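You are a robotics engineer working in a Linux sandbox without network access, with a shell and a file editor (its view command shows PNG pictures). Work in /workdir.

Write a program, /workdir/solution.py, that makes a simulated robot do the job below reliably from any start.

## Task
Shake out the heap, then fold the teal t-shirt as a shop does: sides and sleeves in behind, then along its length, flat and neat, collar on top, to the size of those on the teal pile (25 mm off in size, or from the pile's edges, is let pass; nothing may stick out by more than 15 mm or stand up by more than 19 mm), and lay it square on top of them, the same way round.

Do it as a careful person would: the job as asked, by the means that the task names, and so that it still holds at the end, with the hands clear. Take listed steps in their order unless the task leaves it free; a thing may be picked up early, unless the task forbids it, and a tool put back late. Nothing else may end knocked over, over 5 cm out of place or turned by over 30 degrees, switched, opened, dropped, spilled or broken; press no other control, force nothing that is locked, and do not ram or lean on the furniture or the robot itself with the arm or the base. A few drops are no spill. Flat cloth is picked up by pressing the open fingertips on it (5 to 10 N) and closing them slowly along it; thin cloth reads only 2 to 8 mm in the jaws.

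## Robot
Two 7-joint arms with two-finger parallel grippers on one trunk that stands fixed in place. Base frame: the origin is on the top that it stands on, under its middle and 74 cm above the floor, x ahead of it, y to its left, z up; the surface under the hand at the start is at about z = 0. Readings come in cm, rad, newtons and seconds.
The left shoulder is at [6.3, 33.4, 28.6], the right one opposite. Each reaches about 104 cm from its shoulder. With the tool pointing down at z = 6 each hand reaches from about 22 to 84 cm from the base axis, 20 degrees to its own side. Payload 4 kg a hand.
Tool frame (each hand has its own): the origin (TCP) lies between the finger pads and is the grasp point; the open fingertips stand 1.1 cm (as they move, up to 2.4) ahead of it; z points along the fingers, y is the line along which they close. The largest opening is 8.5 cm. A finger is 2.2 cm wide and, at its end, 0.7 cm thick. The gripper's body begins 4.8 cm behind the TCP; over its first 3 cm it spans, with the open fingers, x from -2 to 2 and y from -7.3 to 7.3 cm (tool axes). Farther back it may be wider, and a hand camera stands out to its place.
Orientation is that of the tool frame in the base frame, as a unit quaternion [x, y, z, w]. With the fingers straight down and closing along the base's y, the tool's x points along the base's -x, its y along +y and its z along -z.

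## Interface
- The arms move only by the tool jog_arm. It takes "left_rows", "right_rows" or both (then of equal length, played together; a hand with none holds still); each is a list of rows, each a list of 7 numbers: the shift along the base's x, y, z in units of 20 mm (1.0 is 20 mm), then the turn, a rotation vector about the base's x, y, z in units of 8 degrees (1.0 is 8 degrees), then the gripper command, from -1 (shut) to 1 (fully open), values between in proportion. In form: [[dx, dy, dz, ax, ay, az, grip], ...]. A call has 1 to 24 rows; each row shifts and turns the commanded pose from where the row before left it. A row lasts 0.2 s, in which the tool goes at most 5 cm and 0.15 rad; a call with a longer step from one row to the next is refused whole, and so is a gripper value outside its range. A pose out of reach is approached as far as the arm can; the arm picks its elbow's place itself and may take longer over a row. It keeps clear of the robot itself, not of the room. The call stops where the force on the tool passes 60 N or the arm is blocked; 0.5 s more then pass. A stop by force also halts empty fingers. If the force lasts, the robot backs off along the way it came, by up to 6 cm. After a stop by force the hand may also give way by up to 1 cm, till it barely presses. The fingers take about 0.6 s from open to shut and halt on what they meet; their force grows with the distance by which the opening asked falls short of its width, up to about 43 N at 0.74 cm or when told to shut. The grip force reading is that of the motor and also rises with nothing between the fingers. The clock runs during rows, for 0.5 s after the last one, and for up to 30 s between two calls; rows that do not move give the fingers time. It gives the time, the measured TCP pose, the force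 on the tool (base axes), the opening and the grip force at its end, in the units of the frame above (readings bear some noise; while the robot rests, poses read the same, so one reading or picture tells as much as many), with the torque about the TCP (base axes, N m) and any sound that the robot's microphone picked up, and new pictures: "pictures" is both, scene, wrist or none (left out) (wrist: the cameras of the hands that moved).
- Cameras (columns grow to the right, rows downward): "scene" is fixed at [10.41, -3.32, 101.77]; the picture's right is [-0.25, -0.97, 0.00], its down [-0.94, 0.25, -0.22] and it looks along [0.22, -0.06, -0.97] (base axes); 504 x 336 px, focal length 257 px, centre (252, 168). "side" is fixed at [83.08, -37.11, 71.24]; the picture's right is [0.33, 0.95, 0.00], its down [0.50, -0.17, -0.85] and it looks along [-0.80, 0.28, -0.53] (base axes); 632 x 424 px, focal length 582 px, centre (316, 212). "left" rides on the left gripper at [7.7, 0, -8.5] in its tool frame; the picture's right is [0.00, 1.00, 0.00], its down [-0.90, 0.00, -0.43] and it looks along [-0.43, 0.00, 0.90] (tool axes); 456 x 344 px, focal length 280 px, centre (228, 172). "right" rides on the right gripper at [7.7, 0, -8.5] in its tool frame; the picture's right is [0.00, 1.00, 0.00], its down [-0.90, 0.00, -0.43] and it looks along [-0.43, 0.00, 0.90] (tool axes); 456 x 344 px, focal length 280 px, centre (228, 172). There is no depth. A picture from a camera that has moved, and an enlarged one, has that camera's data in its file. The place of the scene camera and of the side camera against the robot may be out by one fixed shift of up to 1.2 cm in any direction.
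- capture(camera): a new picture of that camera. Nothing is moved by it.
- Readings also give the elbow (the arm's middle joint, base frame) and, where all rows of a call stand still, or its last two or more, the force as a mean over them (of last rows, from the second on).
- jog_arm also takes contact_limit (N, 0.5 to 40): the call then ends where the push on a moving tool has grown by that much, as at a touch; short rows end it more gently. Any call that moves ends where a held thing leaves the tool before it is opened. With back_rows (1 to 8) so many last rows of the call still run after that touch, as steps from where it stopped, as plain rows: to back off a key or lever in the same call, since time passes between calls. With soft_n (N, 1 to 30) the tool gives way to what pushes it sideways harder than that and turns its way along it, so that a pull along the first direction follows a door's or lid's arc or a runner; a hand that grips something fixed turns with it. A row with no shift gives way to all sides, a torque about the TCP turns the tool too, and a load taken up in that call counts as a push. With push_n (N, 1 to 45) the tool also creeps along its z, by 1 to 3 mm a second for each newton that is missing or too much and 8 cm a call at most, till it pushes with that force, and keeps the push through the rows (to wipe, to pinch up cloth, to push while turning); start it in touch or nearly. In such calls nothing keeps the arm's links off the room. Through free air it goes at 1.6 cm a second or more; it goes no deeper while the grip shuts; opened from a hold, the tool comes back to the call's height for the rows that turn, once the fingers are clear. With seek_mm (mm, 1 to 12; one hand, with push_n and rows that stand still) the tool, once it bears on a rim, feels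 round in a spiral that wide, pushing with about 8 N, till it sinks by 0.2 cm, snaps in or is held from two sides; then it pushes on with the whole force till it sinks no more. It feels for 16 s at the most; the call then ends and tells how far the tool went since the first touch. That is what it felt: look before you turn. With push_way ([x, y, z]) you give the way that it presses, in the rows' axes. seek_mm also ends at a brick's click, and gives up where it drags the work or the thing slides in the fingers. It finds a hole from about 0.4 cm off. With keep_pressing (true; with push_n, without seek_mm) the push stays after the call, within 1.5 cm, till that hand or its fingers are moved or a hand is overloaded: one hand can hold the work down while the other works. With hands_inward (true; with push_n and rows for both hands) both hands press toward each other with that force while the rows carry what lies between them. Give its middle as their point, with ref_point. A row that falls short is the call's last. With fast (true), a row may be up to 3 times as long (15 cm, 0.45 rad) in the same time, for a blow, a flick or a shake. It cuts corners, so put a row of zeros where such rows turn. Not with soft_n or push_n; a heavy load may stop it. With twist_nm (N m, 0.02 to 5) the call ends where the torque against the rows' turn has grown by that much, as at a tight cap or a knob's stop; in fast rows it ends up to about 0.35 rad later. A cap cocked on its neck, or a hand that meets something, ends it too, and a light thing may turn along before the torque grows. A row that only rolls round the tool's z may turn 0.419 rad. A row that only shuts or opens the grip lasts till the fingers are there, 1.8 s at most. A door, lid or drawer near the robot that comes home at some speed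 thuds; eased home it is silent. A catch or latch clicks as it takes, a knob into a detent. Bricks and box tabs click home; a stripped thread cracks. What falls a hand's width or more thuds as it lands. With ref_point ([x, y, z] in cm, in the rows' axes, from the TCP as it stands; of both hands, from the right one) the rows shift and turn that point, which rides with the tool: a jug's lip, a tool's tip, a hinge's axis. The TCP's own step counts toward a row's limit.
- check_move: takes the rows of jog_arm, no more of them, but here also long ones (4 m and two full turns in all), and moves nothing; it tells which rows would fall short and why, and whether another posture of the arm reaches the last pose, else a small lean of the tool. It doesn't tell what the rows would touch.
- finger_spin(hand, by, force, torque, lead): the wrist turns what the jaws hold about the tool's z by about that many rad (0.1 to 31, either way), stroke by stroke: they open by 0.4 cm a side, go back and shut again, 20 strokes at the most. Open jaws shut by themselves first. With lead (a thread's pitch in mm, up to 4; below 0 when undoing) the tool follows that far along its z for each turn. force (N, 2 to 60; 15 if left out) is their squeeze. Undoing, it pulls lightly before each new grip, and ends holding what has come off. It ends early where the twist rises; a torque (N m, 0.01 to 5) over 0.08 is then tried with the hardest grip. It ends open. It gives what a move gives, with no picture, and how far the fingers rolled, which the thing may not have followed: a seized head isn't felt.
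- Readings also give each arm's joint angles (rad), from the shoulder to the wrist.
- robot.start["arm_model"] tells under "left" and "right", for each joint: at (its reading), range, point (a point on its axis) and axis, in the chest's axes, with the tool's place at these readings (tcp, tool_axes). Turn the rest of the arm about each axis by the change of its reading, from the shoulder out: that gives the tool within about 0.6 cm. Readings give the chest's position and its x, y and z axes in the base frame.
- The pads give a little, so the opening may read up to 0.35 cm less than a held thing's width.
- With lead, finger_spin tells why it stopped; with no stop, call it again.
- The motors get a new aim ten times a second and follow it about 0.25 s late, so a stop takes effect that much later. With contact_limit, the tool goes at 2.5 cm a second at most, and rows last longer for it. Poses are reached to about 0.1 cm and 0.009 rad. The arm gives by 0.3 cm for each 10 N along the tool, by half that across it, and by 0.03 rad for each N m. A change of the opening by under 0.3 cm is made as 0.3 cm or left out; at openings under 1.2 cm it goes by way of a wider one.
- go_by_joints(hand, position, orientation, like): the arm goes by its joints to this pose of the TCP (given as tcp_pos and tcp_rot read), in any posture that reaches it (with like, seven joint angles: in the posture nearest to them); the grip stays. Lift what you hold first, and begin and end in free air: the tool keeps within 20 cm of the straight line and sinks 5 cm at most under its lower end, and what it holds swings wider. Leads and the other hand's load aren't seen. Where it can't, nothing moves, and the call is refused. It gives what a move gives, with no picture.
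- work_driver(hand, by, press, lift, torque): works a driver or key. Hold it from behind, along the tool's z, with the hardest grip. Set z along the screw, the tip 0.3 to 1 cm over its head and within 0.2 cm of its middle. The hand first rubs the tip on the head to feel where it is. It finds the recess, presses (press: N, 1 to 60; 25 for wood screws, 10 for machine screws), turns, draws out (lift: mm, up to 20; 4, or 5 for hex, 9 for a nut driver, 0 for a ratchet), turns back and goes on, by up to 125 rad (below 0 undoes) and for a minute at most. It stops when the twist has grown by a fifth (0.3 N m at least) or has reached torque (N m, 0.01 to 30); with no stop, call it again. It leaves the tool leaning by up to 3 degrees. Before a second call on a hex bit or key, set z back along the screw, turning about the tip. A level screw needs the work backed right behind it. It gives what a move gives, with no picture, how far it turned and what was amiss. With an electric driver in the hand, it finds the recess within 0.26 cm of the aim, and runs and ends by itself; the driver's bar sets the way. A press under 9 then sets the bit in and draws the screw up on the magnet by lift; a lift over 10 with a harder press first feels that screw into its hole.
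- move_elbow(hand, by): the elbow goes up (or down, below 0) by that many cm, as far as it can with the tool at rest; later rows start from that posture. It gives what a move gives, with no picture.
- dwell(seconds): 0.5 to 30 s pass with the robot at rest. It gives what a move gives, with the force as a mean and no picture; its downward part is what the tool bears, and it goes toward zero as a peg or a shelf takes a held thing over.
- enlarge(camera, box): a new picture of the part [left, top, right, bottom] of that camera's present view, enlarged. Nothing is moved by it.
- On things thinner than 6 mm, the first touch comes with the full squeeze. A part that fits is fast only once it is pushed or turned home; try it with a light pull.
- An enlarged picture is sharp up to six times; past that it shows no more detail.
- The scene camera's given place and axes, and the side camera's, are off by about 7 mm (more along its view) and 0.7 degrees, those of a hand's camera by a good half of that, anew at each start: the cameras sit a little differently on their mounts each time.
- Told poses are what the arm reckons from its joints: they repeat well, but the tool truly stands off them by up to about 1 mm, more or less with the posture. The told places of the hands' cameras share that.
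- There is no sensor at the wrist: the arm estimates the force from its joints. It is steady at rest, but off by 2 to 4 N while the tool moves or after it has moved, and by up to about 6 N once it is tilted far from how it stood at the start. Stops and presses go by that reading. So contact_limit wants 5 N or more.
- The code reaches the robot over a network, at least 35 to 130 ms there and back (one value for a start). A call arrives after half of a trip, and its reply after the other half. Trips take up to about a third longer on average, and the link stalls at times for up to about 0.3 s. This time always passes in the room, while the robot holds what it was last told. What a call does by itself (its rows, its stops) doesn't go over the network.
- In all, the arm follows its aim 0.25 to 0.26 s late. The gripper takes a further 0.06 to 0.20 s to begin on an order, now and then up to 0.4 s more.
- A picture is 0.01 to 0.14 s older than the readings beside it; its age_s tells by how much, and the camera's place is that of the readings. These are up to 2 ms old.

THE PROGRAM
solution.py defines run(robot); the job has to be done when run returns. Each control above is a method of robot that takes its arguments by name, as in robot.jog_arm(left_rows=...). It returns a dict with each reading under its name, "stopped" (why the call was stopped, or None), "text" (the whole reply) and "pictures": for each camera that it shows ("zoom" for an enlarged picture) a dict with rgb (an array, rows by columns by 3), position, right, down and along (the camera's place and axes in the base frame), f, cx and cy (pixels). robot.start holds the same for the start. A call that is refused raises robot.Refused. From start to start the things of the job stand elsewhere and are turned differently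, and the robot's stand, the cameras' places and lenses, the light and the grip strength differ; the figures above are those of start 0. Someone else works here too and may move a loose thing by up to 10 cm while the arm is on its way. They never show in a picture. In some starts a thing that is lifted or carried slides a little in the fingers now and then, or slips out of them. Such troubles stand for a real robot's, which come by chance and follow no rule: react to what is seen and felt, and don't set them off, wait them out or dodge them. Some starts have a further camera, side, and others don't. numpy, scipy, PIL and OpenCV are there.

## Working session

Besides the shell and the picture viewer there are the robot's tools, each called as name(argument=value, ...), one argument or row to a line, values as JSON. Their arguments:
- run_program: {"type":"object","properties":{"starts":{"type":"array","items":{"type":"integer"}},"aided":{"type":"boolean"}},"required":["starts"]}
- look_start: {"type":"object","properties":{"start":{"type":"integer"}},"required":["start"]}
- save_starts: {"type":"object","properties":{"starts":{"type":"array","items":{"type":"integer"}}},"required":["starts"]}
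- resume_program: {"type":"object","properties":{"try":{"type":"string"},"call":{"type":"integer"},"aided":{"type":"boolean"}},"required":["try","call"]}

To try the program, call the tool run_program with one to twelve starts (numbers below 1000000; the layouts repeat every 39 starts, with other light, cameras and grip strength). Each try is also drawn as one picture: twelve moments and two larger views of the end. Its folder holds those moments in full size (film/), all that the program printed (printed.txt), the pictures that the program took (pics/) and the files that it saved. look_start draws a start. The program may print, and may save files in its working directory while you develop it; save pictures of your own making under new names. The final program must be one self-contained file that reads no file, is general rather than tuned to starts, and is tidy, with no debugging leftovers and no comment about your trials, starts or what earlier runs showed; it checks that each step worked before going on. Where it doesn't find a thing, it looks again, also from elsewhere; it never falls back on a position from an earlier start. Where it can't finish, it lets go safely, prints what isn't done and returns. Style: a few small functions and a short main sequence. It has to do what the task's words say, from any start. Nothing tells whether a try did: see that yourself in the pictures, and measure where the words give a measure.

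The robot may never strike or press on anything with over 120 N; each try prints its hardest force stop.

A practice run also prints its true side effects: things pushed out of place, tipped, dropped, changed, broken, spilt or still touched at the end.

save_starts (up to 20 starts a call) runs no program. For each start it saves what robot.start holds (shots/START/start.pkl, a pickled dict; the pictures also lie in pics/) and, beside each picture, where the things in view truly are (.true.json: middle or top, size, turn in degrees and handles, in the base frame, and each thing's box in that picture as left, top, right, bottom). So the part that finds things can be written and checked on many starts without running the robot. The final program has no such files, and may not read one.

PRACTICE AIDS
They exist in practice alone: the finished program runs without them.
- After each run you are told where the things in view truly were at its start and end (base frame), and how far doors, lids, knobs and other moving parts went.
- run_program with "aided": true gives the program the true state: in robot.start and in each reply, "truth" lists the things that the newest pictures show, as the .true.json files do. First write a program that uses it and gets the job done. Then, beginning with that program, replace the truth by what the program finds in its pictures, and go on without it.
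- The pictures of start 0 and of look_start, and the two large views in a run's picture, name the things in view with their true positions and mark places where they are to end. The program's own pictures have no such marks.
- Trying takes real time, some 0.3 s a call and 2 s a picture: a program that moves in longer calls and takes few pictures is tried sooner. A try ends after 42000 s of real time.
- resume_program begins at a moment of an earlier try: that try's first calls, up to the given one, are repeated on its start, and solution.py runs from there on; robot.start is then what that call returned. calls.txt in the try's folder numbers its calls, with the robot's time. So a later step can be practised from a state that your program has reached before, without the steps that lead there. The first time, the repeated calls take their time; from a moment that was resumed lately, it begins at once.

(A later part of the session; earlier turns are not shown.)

View /workdir/view/a.png

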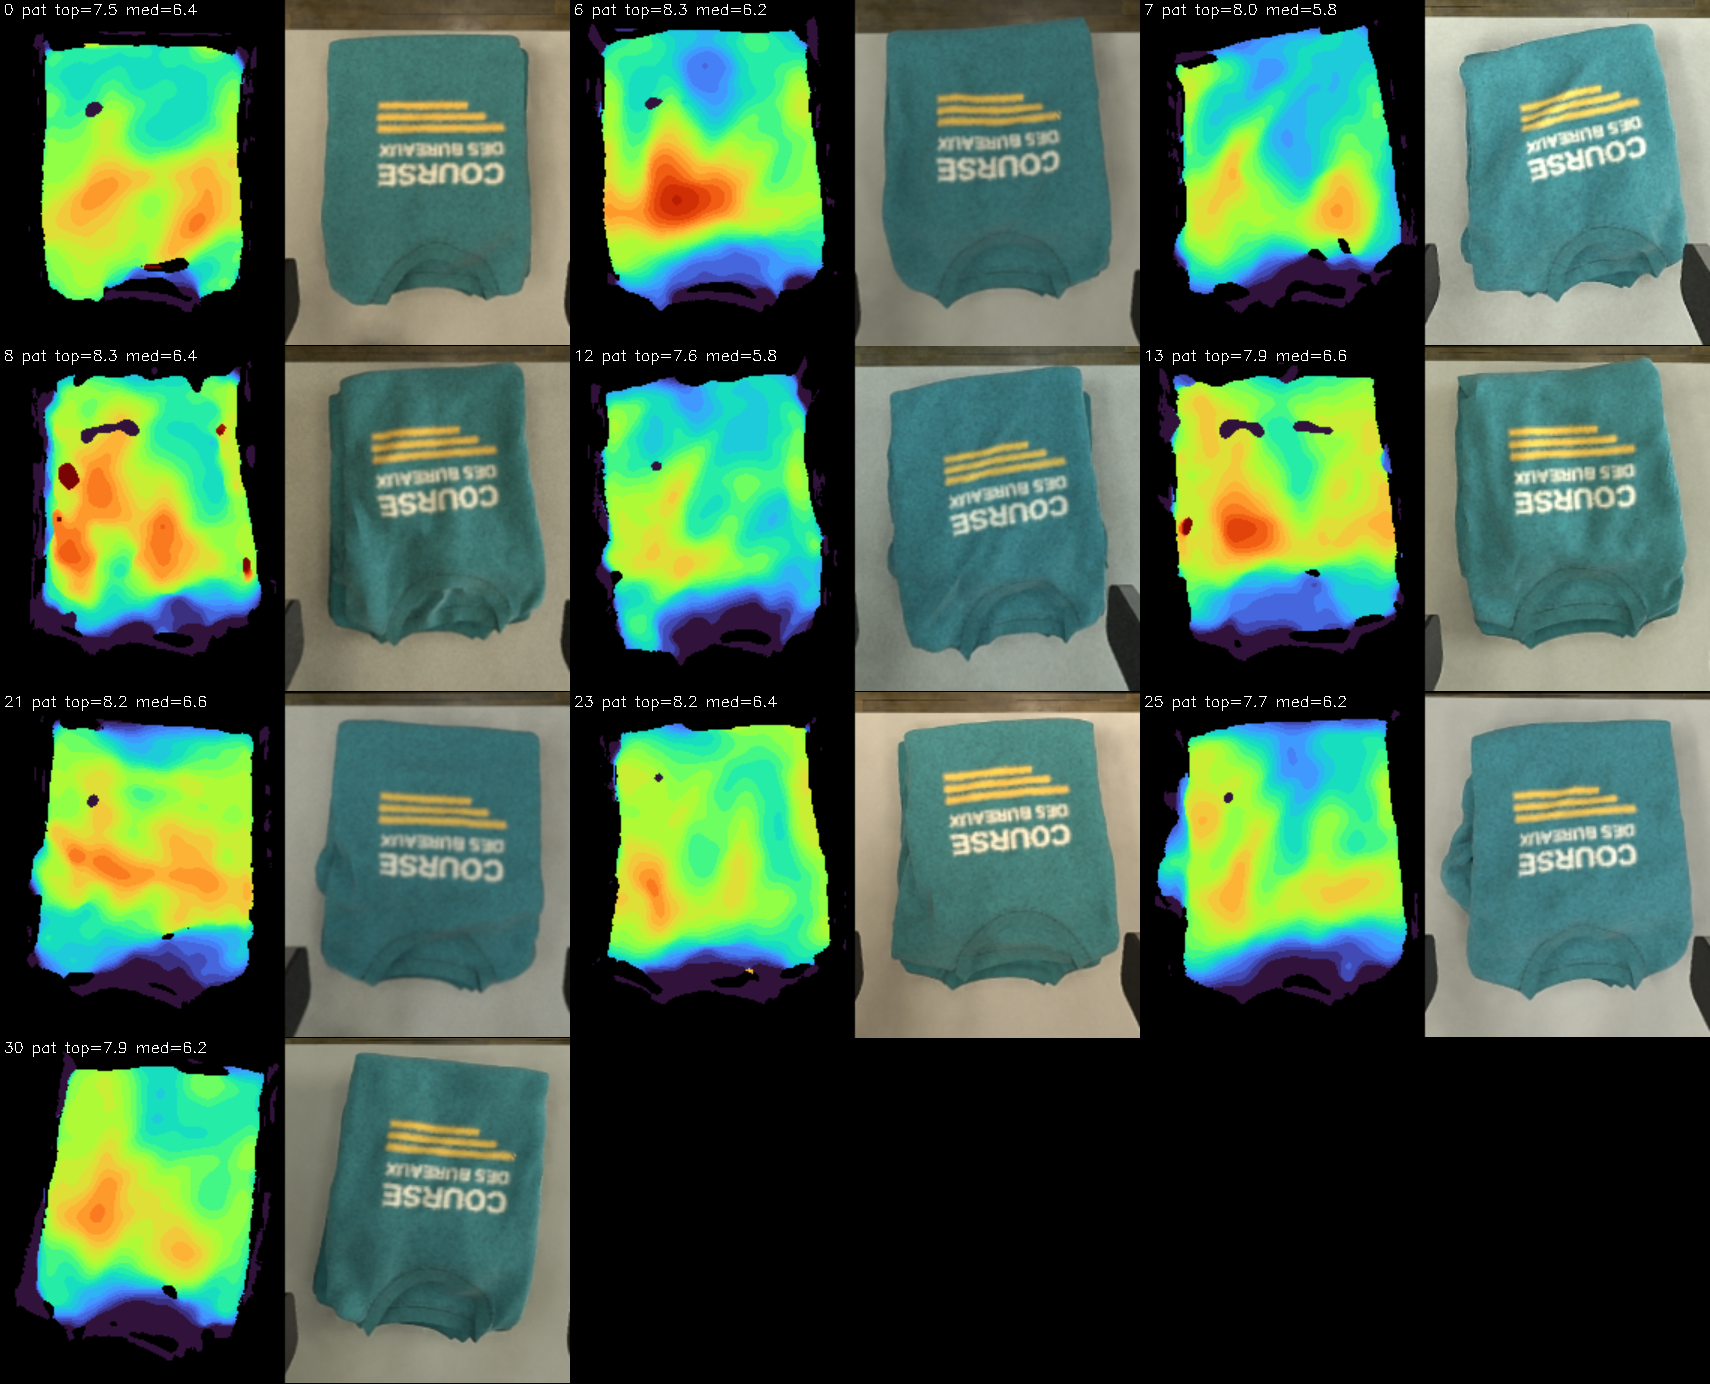

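```bash
cd /workdir && ls && wc -l src/*.py && cat src/core.py
```

```text
model
old
pics
runs
shots
solution.py
src
start0
tools
view
  137 src/arms.py
  128 src/base.py
  259 src/core.py
   62 src/dev.py
   11 src/e1.py
   20 src/e2.py
   64 src/e3.py
  204 src/e4.py
    4 src/ident.py
  315 src/main.py
   13 src/plan.py
   24 src/plan_kin.py
    1 src/st.py
 1242 total
"""Shake out a heaped t-shirt, fold it like those on the pile and lay it on top of them.

Lengths are in cm and headings in degrees from the base's x. Places on the shirt are (u, v): u runs
from the collar's points to the hem and v from the middle to the side.
"""
from itertools import product
from types import SimpleNamespace

import cv2
import numpy as np
from scipy import ndimage, optimize
from scipy.spatial import distance
from scipy.spatial.transform import Rotation

HANDS = ("left", "right")
SIDE = {"left": 1, "right": -1}
UP = np.array([0.0, 0.0, 1.0])
PITCH, ROLL = (1, 0, 0), (0, 1, 0)
CELL = 0.3
CORNER = np.array([0.0, -90.0])

LENGTH, HALF_HEM = 67.5, 22.7
COLLAR = [(2.0, -9.7), (0.0, -7.7), (1.7, -4.5), (2.2, 0.0), (1.7, 4.5), (0.0, 7.7), (2.0, 9.7)]
SLEEVE = [(28.2, -25.5), (29.8, -29.6), (18.5, -35.2), (16.5, -34.8), (6.8, -20.8), (4.5, -15.5)]


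class Trouble(Exception):
    """A step did not work."""


# ---------------------------------------------------------------- geometry

def unit(v):
    return np.asarray(v, float) / (np.linalg.norm(v) + 1e-12)


def way(heading):
    return np.array([np.cos(np.radians(heading)), np.sin(np.radians(heading)), 0.0])


def bearing(v):
    return np.degrees(np.arctan2(v[1], v[0]))


def at_height(p, z=0.0):
    return np.array([p[0], p[1], z], float)


def tool(fingers, camera):
    """Tool orientation from the way the fingers point and the side that the camera is on."""
    z = unit(fingers)
    y = unit(np.cross(z, camera))
    return Rotation.from_matrix(np.column_stack([np.cross(y, z), y, z]))


def posture(hand, p, rot):
    """Joint angles that reach a pose with the elbow on top."""
    side, axes, upper, fore = SIDE[hand], rot.as_matrix(), 42.08, 31.44
    wrist = np.asarray(p, float) - 30.95 * axes[:, 2] - [6.0, 33.0 * side, 28.57]
    d, swing = np.linalg.norm(wrist), np.arctan2(wrist[1], wrist[0])
    q4 = np.arccos(np.clip((d * d - upper ** 2 - fore ** 2) / (2 * upper * fore), -1, 1))
    q2 = np.arccos(wrist[2] / d) - np.arctan2(fore * np.sin(q4), upper + fore * np.cos(q4))
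    m = Rotation.from_euler("ZY", [swing, q2 + q4]).as_matrix().T @ axes * [-1, -1, 1]
    q5, q6, q7 = np.arctan2(m[1, 2], m[0, 2]), np.arccos(np.clip(m[2, 2], -1, 1)), np.arctan2(m[2, 1], -m[2, 0])
    if abs(q5) > 2.2:
        q5, q6, q7 = q5 - np.pi * np.sign(q5), -q6, q7 - np.pi * np.sign(q7)
    return np.array([-side * swing, q2, 0.0, q4, side * q5, q6, side * q7])


def aim(hand, p, rot, about=None):
    """The orientation nearest to rot that the arm can hold at p, tilted about the given tool axis if that will do.

    rot may be the camera's heading, for fingers that point down.
    """
    rot = rot if isinstance(rot, Rotation) else tool(-UP, way(rot))
    outward = np.cross(unit([p[0] - 6.0, p[1] - 33.0 * SIDE[hand], 0.0]), UP)
    tilts = [(rot.apply(about), t) for t in sorted(range(-84, 85, 3), key=abs) if about]
    tilts += [(outward, t) for t in sorted(range(-60, 125, 3), key=abs)]
    best = (-np.inf, None)
    for axis, tilt in tilts:
        tilted = Rotation.from_rotvec(axis * np.radians(tilt)) * rot
        q = posture(hand, p, tilted)
        room = min(2.44 - q[3], q[3] - 0.52, 1.92 - abs(q[5]), q[1] + 0.8)
        if room >= 0:
            return tilted
        best = max(best, (room, tilted), key=lambda b: b[0])
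    return best[1]


def pitched(heading, camera, pitch):
    """Fingers down and then turned toward heading by pitch."""
    return Rotation.from_rotvec(-np.radians(pitch) * way(heading + 90)) * tool(-UP, way(camera))


def links(hand, p, rot):
    """Points along the middle of the arm, from its shoulder to its gripper and toward its camera."""
    shoulder, (swing, lean) = np.array([6.0, 33.0 * SIDE[hand], 28.57]), posture(hand, p, rot)[:2]
    elbow = shoulder + 42.08 * (np.sin(lean) * way(-SIDE[hand] * np.degrees(swing)) + np.cos(lean) * UP)
    joints = [shoulder, elbow, p - rot.apply([0, 0, 30.95]), p - rot.apply([0, 0, 8]), p + rot.apply([4, 0, -9])]
    return np.concatenate([np.linspace(a, b, 10) for a, b in zip(joints, joints[1:])])


def by_tips(targets, about=PITCH, apart=14.5):
    """Poses that put each hand's shut fingertips at its (place, orientation), leaning sideways if that keeps the arms apart."""
    def pose(hand, roll):
        p, rot = targets[hand]
        rot = rot if isinstance(rot, Rotation) else tool(-UP, way(rot))
        rot = aim(hand, p + 2.4 * UP, rot * Rotation.from_euler("y", roll, degrees=True), about)
        return p - rot.apply([0, 0, 2.4]), rot

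    poses = {hand: pose(hand, 0) for hand in targets}
    if len(poses) < 2 or distance.cdist(*[links(hand, *poses[hand]) for hand in HANDS]).min() > apart:
        return poses
    choices = [[(roll, pose(hand, roll)) for roll in range(-24, 25, 6)] for hand in HANDS]
    choices = [[(roll, pose, links(hand, *pose)) for roll, pose in c] for hand, c in zip(HANDS, choices)]
    best = max(product(*choices), key=lambda c: min(apart, distance.cdist(c[0][2], c[1][2]).min()) - (c[0][0] ** 2 + c[1][0] ** 2) / 400)
    return {hand: c[1] for hand, c in zip(HANDS, best)}


def view_pose(eye, target, top=(1.0, 0.0, 0.0)):
    """Tool pose that puts a hand camera at eye, looking at target."""
    along = unit(np.subtract(target, eye))
    rot = tool(along, top) * Rotation.from_euler("y", 25.5, degrees=True)
    return np.asarray(eye, float) - rot.apply([7.7, 0.0, -8.5]), rot


def meeting_point(lines):
    """The point nearest to lines given as (point, direction)."""
    across = [np.eye(3) - np.outer(unit(d), unit(d)) for _, d in lines]
    return np.linalg.solve(sum(across), sum(a @ p for a, (p, _) in zip(across, lines)))


# ---------------------------------------------------------------- seeing

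def colours(pic):
    """Masks of the cloth, print included, and of the print's yellow, and the brightness."""
    r, g, b = cv2.split(cv2.GaussianBlur(np.asarray(pic["rgb"], np.float32), (0, 0), 0.9) + 1.5)
    teal = (r < 0.70 * g) & (b > 0.72 * g) & (b < 1.5 * g)
    teal = ndimage.binary_opening(teal)
    cloth = ndimage.binary_fill_holes(teal)
    return cloth, cloth & (r > 1.25 * b) & (g > 1.15 * b), g


def rays(pic, cols, rows):
    a, b = (np.asarray(cols) + 0.5 - pic["cx"]) / pic["f"], (np.asarray(rows) + 0.5 - pic["cy"]) / pic["f"]
    return np.multiply.outer(a, pic["right"]) + np.multiply.outer(b, pic["down"]) + pic["along"]


def largest(mask):
    labels, count = ndimage.label(mask)
    return labels == 1 + np.argmax(np.bincount(labels.ravel())[1:]) if count else mask


class Plan:
    """A picture redrawn as seen from straight above, true for what lies at height z."""

    def __init__(self, pic, z=0.5):
        self.eye = np.asarray(pic["position"], float)
        x, y = np.meshgrid(CORNER[0] + CELL * np.arange(310), CORNER[1] + CELL * np.arange(560), indexing="ij")
        self.xyz = np.stack([x, y, np.full_like(x, z)], -1)
        d = self.xyz - self.eye
        depth = np.maximum(d @ pic["along"], 1e-3)
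        cols, rows = (np.float32(pic[c] - 0.5 + pic["f"] * (d @ pic[axis]) / depth) for c, axis in (("cx", "right"), ("cy", "down")))
        cloth, yellow, light = (cv2.remap(np.float32(m), cols, rows, cv2.INTER_LINEAR) for m in colours(pic))
        self.cloth, self.yellow, self.light = cloth > 0.5, yellow > 0.5, light
        self.seen = light > 0

    def keep(self, mask):
        """Take only the largest piece of cloth within mask for the shirt."""
        self.seen &= mask | ~self.cloth
        self.cloth = largest(self.cloth & mask)
        self.yellow &= self.cloth
        if self.cloth.sum() * CELL ** 2 < 150:
            raise Trouble("the shirt is not in sight")
        return self

    def keep_pile(self):
        """Take only the piece of cloth that is most like a rectangle with the print on it."""
        labels, _ = ndimage.label(self.cloth)
        printed = np.nonzero(np.bincount(labels[self.yellow], minlength=1) * CELL ** 2 > 25)[0]
        fill = {k: (labels == k).sum() / np.prod(cv2.minAreaRect(np.argwhere(labels == k))[1]) for k in printed}
        if max(fill.values(), default=0) < 0.88:
            raise Trouble("the pile is not in sight")
        return self.keep(labels == max(fill, key=fill.get))

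    def inside(self, box, margin):
        d = self.xyz - box.middle
        return ((abs(d @ way(box.heading)) < box.length / 2 + margin)
                & (abs(d @ way(box.heading + 90)) < box.width / 2 + margin))

    def sample(self, image, points):
        cells = (np.asarray(points)[..., :2] - CORNER) / CELL
        return ndimage.map_coordinates(image, np.moveaxis(cells, -1, 0), order=1, output=float)

    def rim(self):
        return self.xyz[self.cloth & ~ndimage.binary_erosion(self.cloth)]

    def edge(self, start, direction):
        """Where the cloth ends on the way from a point on it."""
        line = start + np.outer(np.arange(0, 90, 0.1), direction)
        return line[np.argmax(self.sample(np.float32(self.cloth), line) < 0.5)]

    def fit(self, outline, headings, near=None):
        """Where a part of the shirt's outline lies best, near a place if one is given: origin, heading of u and how well, up to 1."""
        outline = np.asarray(outline, float)
        run = np.r_[0, np.cumsum(np.linalg.norm(np.diff(outline, axis=0), axis=1))]
        points = np.column_stack([np.interp(np.linspace(0, run[-1], int(run[-1] / 0.7)), run, c) for c in outline.T])
        inward = np.gradient(points, axis=0) @ [[0, -1], [1, 0]] / 0.7
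        depth = CELL * (ndimage.distance_transform_edt(self.cloth) - ndimage.distance_transform_edt(~self.cloth))
        depth = ndimage.gaussian_filter(depth, 1)

        def score(origins, heading):
            axes = np.array([way(heading), way(heading + 90)])[:, :2]
            on, within = (self.sample(depth, origins[..., None, :2] + (points + s * inward) @ axes) for s in (0, 1))
            return (np.clip(2 * (within - on), 0, 1) / (1 + (on / 0.7) ** 2)).mean(-1)

        rim, found = self.rim(), []
        for heading in headings:
            origins = np.concatenate([rim - p @ [way(heading), way(heading + 90)] for p in points[7::16]])
            scores = score(origins, heading) * (near is None or np.linalg.norm(origins - near, axis=1) < 9)
            found.append((scores.max(), np.r_[origins[scores.argmax(), :2], heading]))
        first = max(found, key=lambda f: f[0])[1]
        best = optimize.minimize(lambda p: -score(p[:2], p[2]), first, method="Nelder-Mead",
                                 options={"initial_simplex": first + np.vstack([np.zeros(3), np.diag([0.5, 0.5, 2])]), "xatol": 0.05, "fatol": 1e-3})
        return at_height(best.x), best.x[2], -best.fun


def lowest_ray(pic, holder):
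    """The line of sight to the lowest tip of the cloth that hangs from holder."""
    cloth = colours(pic)[0]
    rows, cols = np.nonzero(cloth)
    d, to_holder = rays(pic, cols, rows), at_height(holder - pic["position"])
    points = d * (to_holder @ to_holder / np.maximum(d @ to_holder, 1e-6))[:, None]
    cloth[rows, cols] = np.linalg.norm(points[:, :2] - to_holder[:2], axis=1) < 24
    hanging = largest(cloth)[rows, cols]
    if hanging.sum() < 300:
        raise Trouble("no cloth hangs from the hand")
    points = points[hanging]
    return np.asarray(pic["position"], float), points[points[:, 2] < points[:, 2].min() + 0.7].mean(0) - 0.4 * UP


def box_round(plan):
    """The smallest rectangle round the cloth; its heading points from the collar past the print."""
    middle, size, turn = cv2.minAreaRect(np.float32(plan.xyz[plan.cloth][:, :2]))
    middle, heading = at_height(middle), turn + (90 if size[1] > size[0] else 0)
    if plan.yellow.any() and (plan.xyz[plan.yellow].mean(0) - middle) @ way(heading) < 0:
        heading += 180
    return SimpleNamespace(middle=middle, heading=bearing(way(heading)), length=max(size), width=min(size))


def table_end(plan, axis, span):
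    """Where the bright table top gives way to the floor, going forward (axis 0) or right (axis 1)."""
    across = plan.xyz[..., 1 - axis]
    light = np.where(plan.seen & ~plan.cloth & (across > span[0]) & (across < span[1]), plan.light, np.nan)
    known = np.isfinite(light).sum(1 - axis) > 20
    places = plan.xyz[..., axis].mean(1 - axis)[known]
    profile = np.nanmedian(np.compress(known, light, axis), 1 - axis)
    drop = np.gradient(ndimage.gaussian_filter1d(profile, 2)) * (1 if axis else -1)
    return places[np.argmax(np.where(abs(places) > 45, drop, 0))]
```

```bash
cd /workdir && cat src/arms.py
```

```text
# ---------------------------------------------------------------- moving

def grip_for(opening):
    return opening / 4.25 - 1


def tip_ahead(opening):
    """How far the fingertips stand ahead of the TCP."""
    return 1.1 + 1.3 * np.sqrt(1 - (opening / 8.5) ** 2)


class Arms:
    """The two arms. A leg of a move maps hands to (place, orientation or camera heading, grip)."""

    def __init__(self, robot):
        self.robot, self.state = robot, robot.start
        self.grip = {hand: 1.0 for hand in HANDS}
        self.wish = {hand: self.rot(hand) for hand in HANDS}

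    def pos(self, hand):
        return np.array(self.state[hand + "_tcp_pos"], float)

    def rot(self, hand):
        return Rotation.from_quat(self.state[hand + "_tcp_rot"])

    def go(self, hand, p, rot):
        self.wish[hand], rot = rot, aim(hand, p, rot)
        self.state = self.robot.go_by_joints(hand=hand, position=[float(c) for c in p], orientation=rot.as_quat().tolist(),
                                             like=posture(hand, p, rot).tolist())

    def jog(self, rows, may_stop=False, **options):
        self.state = self.robot.jog_arm(**{hand + "_rows": np.array(r, float).tolist() for hand, r in rows.items()}, **options)
        self.grip.update({hand: r[-1][6] for hand, r in rows.items()})
        if self.state["stopped"] and not may_stop:
            raise Trouble(self.state["stopped"])

    def move(self, *legs, step=4.5, **options):
        hands = [hand for hand in HANDS if any(hand in leg for leg in legs)]
        now = {hand: (self.pos(hand), self.rot(hand), self.grip[hand]) for hand in hands}
        rows = {hand: [] for hand in hands}
        for leg in legs:
            changes, count = {}, 1
            for hand in hands:
                before = (now[hand][0], self.wish[hand], now[hand][2])
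                p, self.wish[hand], grip = (*leg.get(hand, ()), *before[len(leg.get(hand, ())):])
                rot = aim(hand, p, self.wish[hand])
                shift, turn = np.subtract(p, now[hand][0]), (rot * now[hand][1].inv()).as_rotvec(degrees=True)
                changes[hand], now[hand] = np.r_[shift / 2, turn / 8], (np.asarray(p, float), rot, grip)
                count = max(count, int(np.ceil(max(np.linalg.norm(shift) / step, np.linalg.norm(turn) / 8))))
            for hand in hands:
                rows[hand] += [[*changes[hand] / count, now[hand][2]]] * count
        for first in range(0, len(rows[hands[0]]), 24):
            self.jog({hand: rows[hand][first:first + 24] for hand in hands}, **options)
        for hand in hands:
            if np.linalg.norm(self.pos(hand) - now[hand][0]) > 2.5:
                note("SHORT", hand=hand, want=now[hand][0])
                raise Trouble(f"the {hand} hand did not get to its place")

    def set_grip(self, hands, grip):
        self.jog({hand: [[0] * 6 + [grip]] for hand in hands}, may_stop=True)

    def squeeze(self, hands):
        """Shut anew where the fingers have halted on the cloth's bulk."""
        for opening in (0.5, 1.0, 0.5):
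            weak = [hand for hand in hands if self.state[hand + "_grasp_force"] < 16]
            if weak:
                self.jog({hand: [[0] * 6 + [grip] for grip in (grip_for(opening), -1)] for hand in weak}, may_stop=True)
                note("regrip", opening=opening)

    def feel_height(self, hand, p):
        """The height of what lies under p, by touch."""
        self.move({hand: (at_height(p, 14), 0, -1)})
        self.jog({hand: [[0, 0, -0.25, 0, 0, 0, -1]] * 24}, may_stop=True, contact_limit=6)
        height = self.pos(hand)[2] - tip_ahead(0)
        self.move({hand: (at_height(p, 20),)})
        return height

    def picture(self, hand):
        return self.robot.capture(camera=hand)["pictures"][hand]

    def look(self, hand, eye, target, top=(1.0, 0.0, 0.0), grip=1.0):
        self.move({hand: (*view_pose(eye, target, top), grip)})
        return self.picture(hand)

    def check_hold(self, hands):
        for hand in hands:
            if self.state[hand + "_width"] < 0.1:
                raise Trouble(f"the {hand} hand holds no cloth")

    def pinch(self, targets, opening=5.0, level=0.3, creep=None):
        """Press the open fingertips on the cloth at each hand's (place, orientation) and draw them together.

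        Each hand shifts by its creep as it shuts.
        """
        above, poses = (by_tips({hand: (at_height(p, level + tip_ahead(opening) + z), rot) for hand, (p, rot) in targets.items()}, ROLL) for z in (4.0, -2.0))
        self.move({hand: (*pose, grip_for(opening)) for hand, pose in above.items()})
        self.move(poses, step=2.5)
        gaps = np.r_[np.linspace(opening, 0.75, 1 + int((opening - 0.75) / 0.8)), 0]
        rows = {hand: np.array([[*(creep[hand] if creep else np.zeros(3)) * (before - gap) / opening / 2, 0, 0, 0, grip_for(gap)]
                                for before, gap in zip(gaps, gaps[1:])]) for hand in targets}
        while len(gaps) > 1:
            self.jog({hand: r[1 - len(gaps):] for hand, r in rows.items()}, may_stop=True, push_n=7, push_way=[0, 0, -1])
            widest = max(self.state[hand + "_width"] for hand in targets)
            gaps = gaps[1:][gaps[1:] < widest + 0.4] if self.state["stopped"] else []
        self.squeeze(targets)

    def take(self, targets, least=None, inward=np.zeros(3), opening=5.0, **options):
        """Pinch, and again a little farther in where the jaws hold less than least."""
        for wanted in (least or {}, least or {}, {}):
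            self.pinch(targets, opening, **options)
            note("took", widths=[100 * self.state[hand + "_width"] for hand in HANDS], forces=[self.state[hand + "_grasp_force"] for hand in HANDS])
            targets = {hand: (p + inward, rot) for hand, (p, rot) in targets.items() if self.state[hand + "_width"] < wanted.get(hand, 0.1)}
            if not targets:
                return
            opening = min(opening + 1.0, 8.4)
            self.set_grip(targets, grip_for(opening))
            self.move({hand: (self.pos(hand) + 5 * UP,) for hand in targets})
        raise Trouble("the fingers do not get hold of the cloth")

    def release(self, hands, sweep=np.zeros(3), opening=3.5, rise=16):
        """Let go; with sweep, the fingers lay the held edge over that way as they leave."""
        self.set_grip(hands, grip_for(opening))
        aside = {hand: self.pos(hand) + sweep for hand in hands}
        self.move({hand: (aside[hand],) for hand in hands}, {hand: (aside[hand] + 6 * UP,) for hand in hands},
                  {hand: (aside[hand] + rise * UP + 0.4 * rise * way(0),) for hand in hands}, step=2.5)

    def shake(self, hands, times):
        self.jog({hand: [[0, 0, dz, 0, 0, 0, -1] for dz in (-3.5, 0, 3.5, 0) * times] for hand in hands}, fast=True)
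        self.check_hold(hands)

    def stretch(self, most):
        """Draw the right hand away until the cloth between the hands is taut, then ease it."""
        self.jog({"right": [[0, -0.5, 0, 0, 0, 0, -1]] * most}, may_stop=True, contact_limit=5)
        self.check_hold(HANDS)
        return self.pos("right")[1] + 1.0
```

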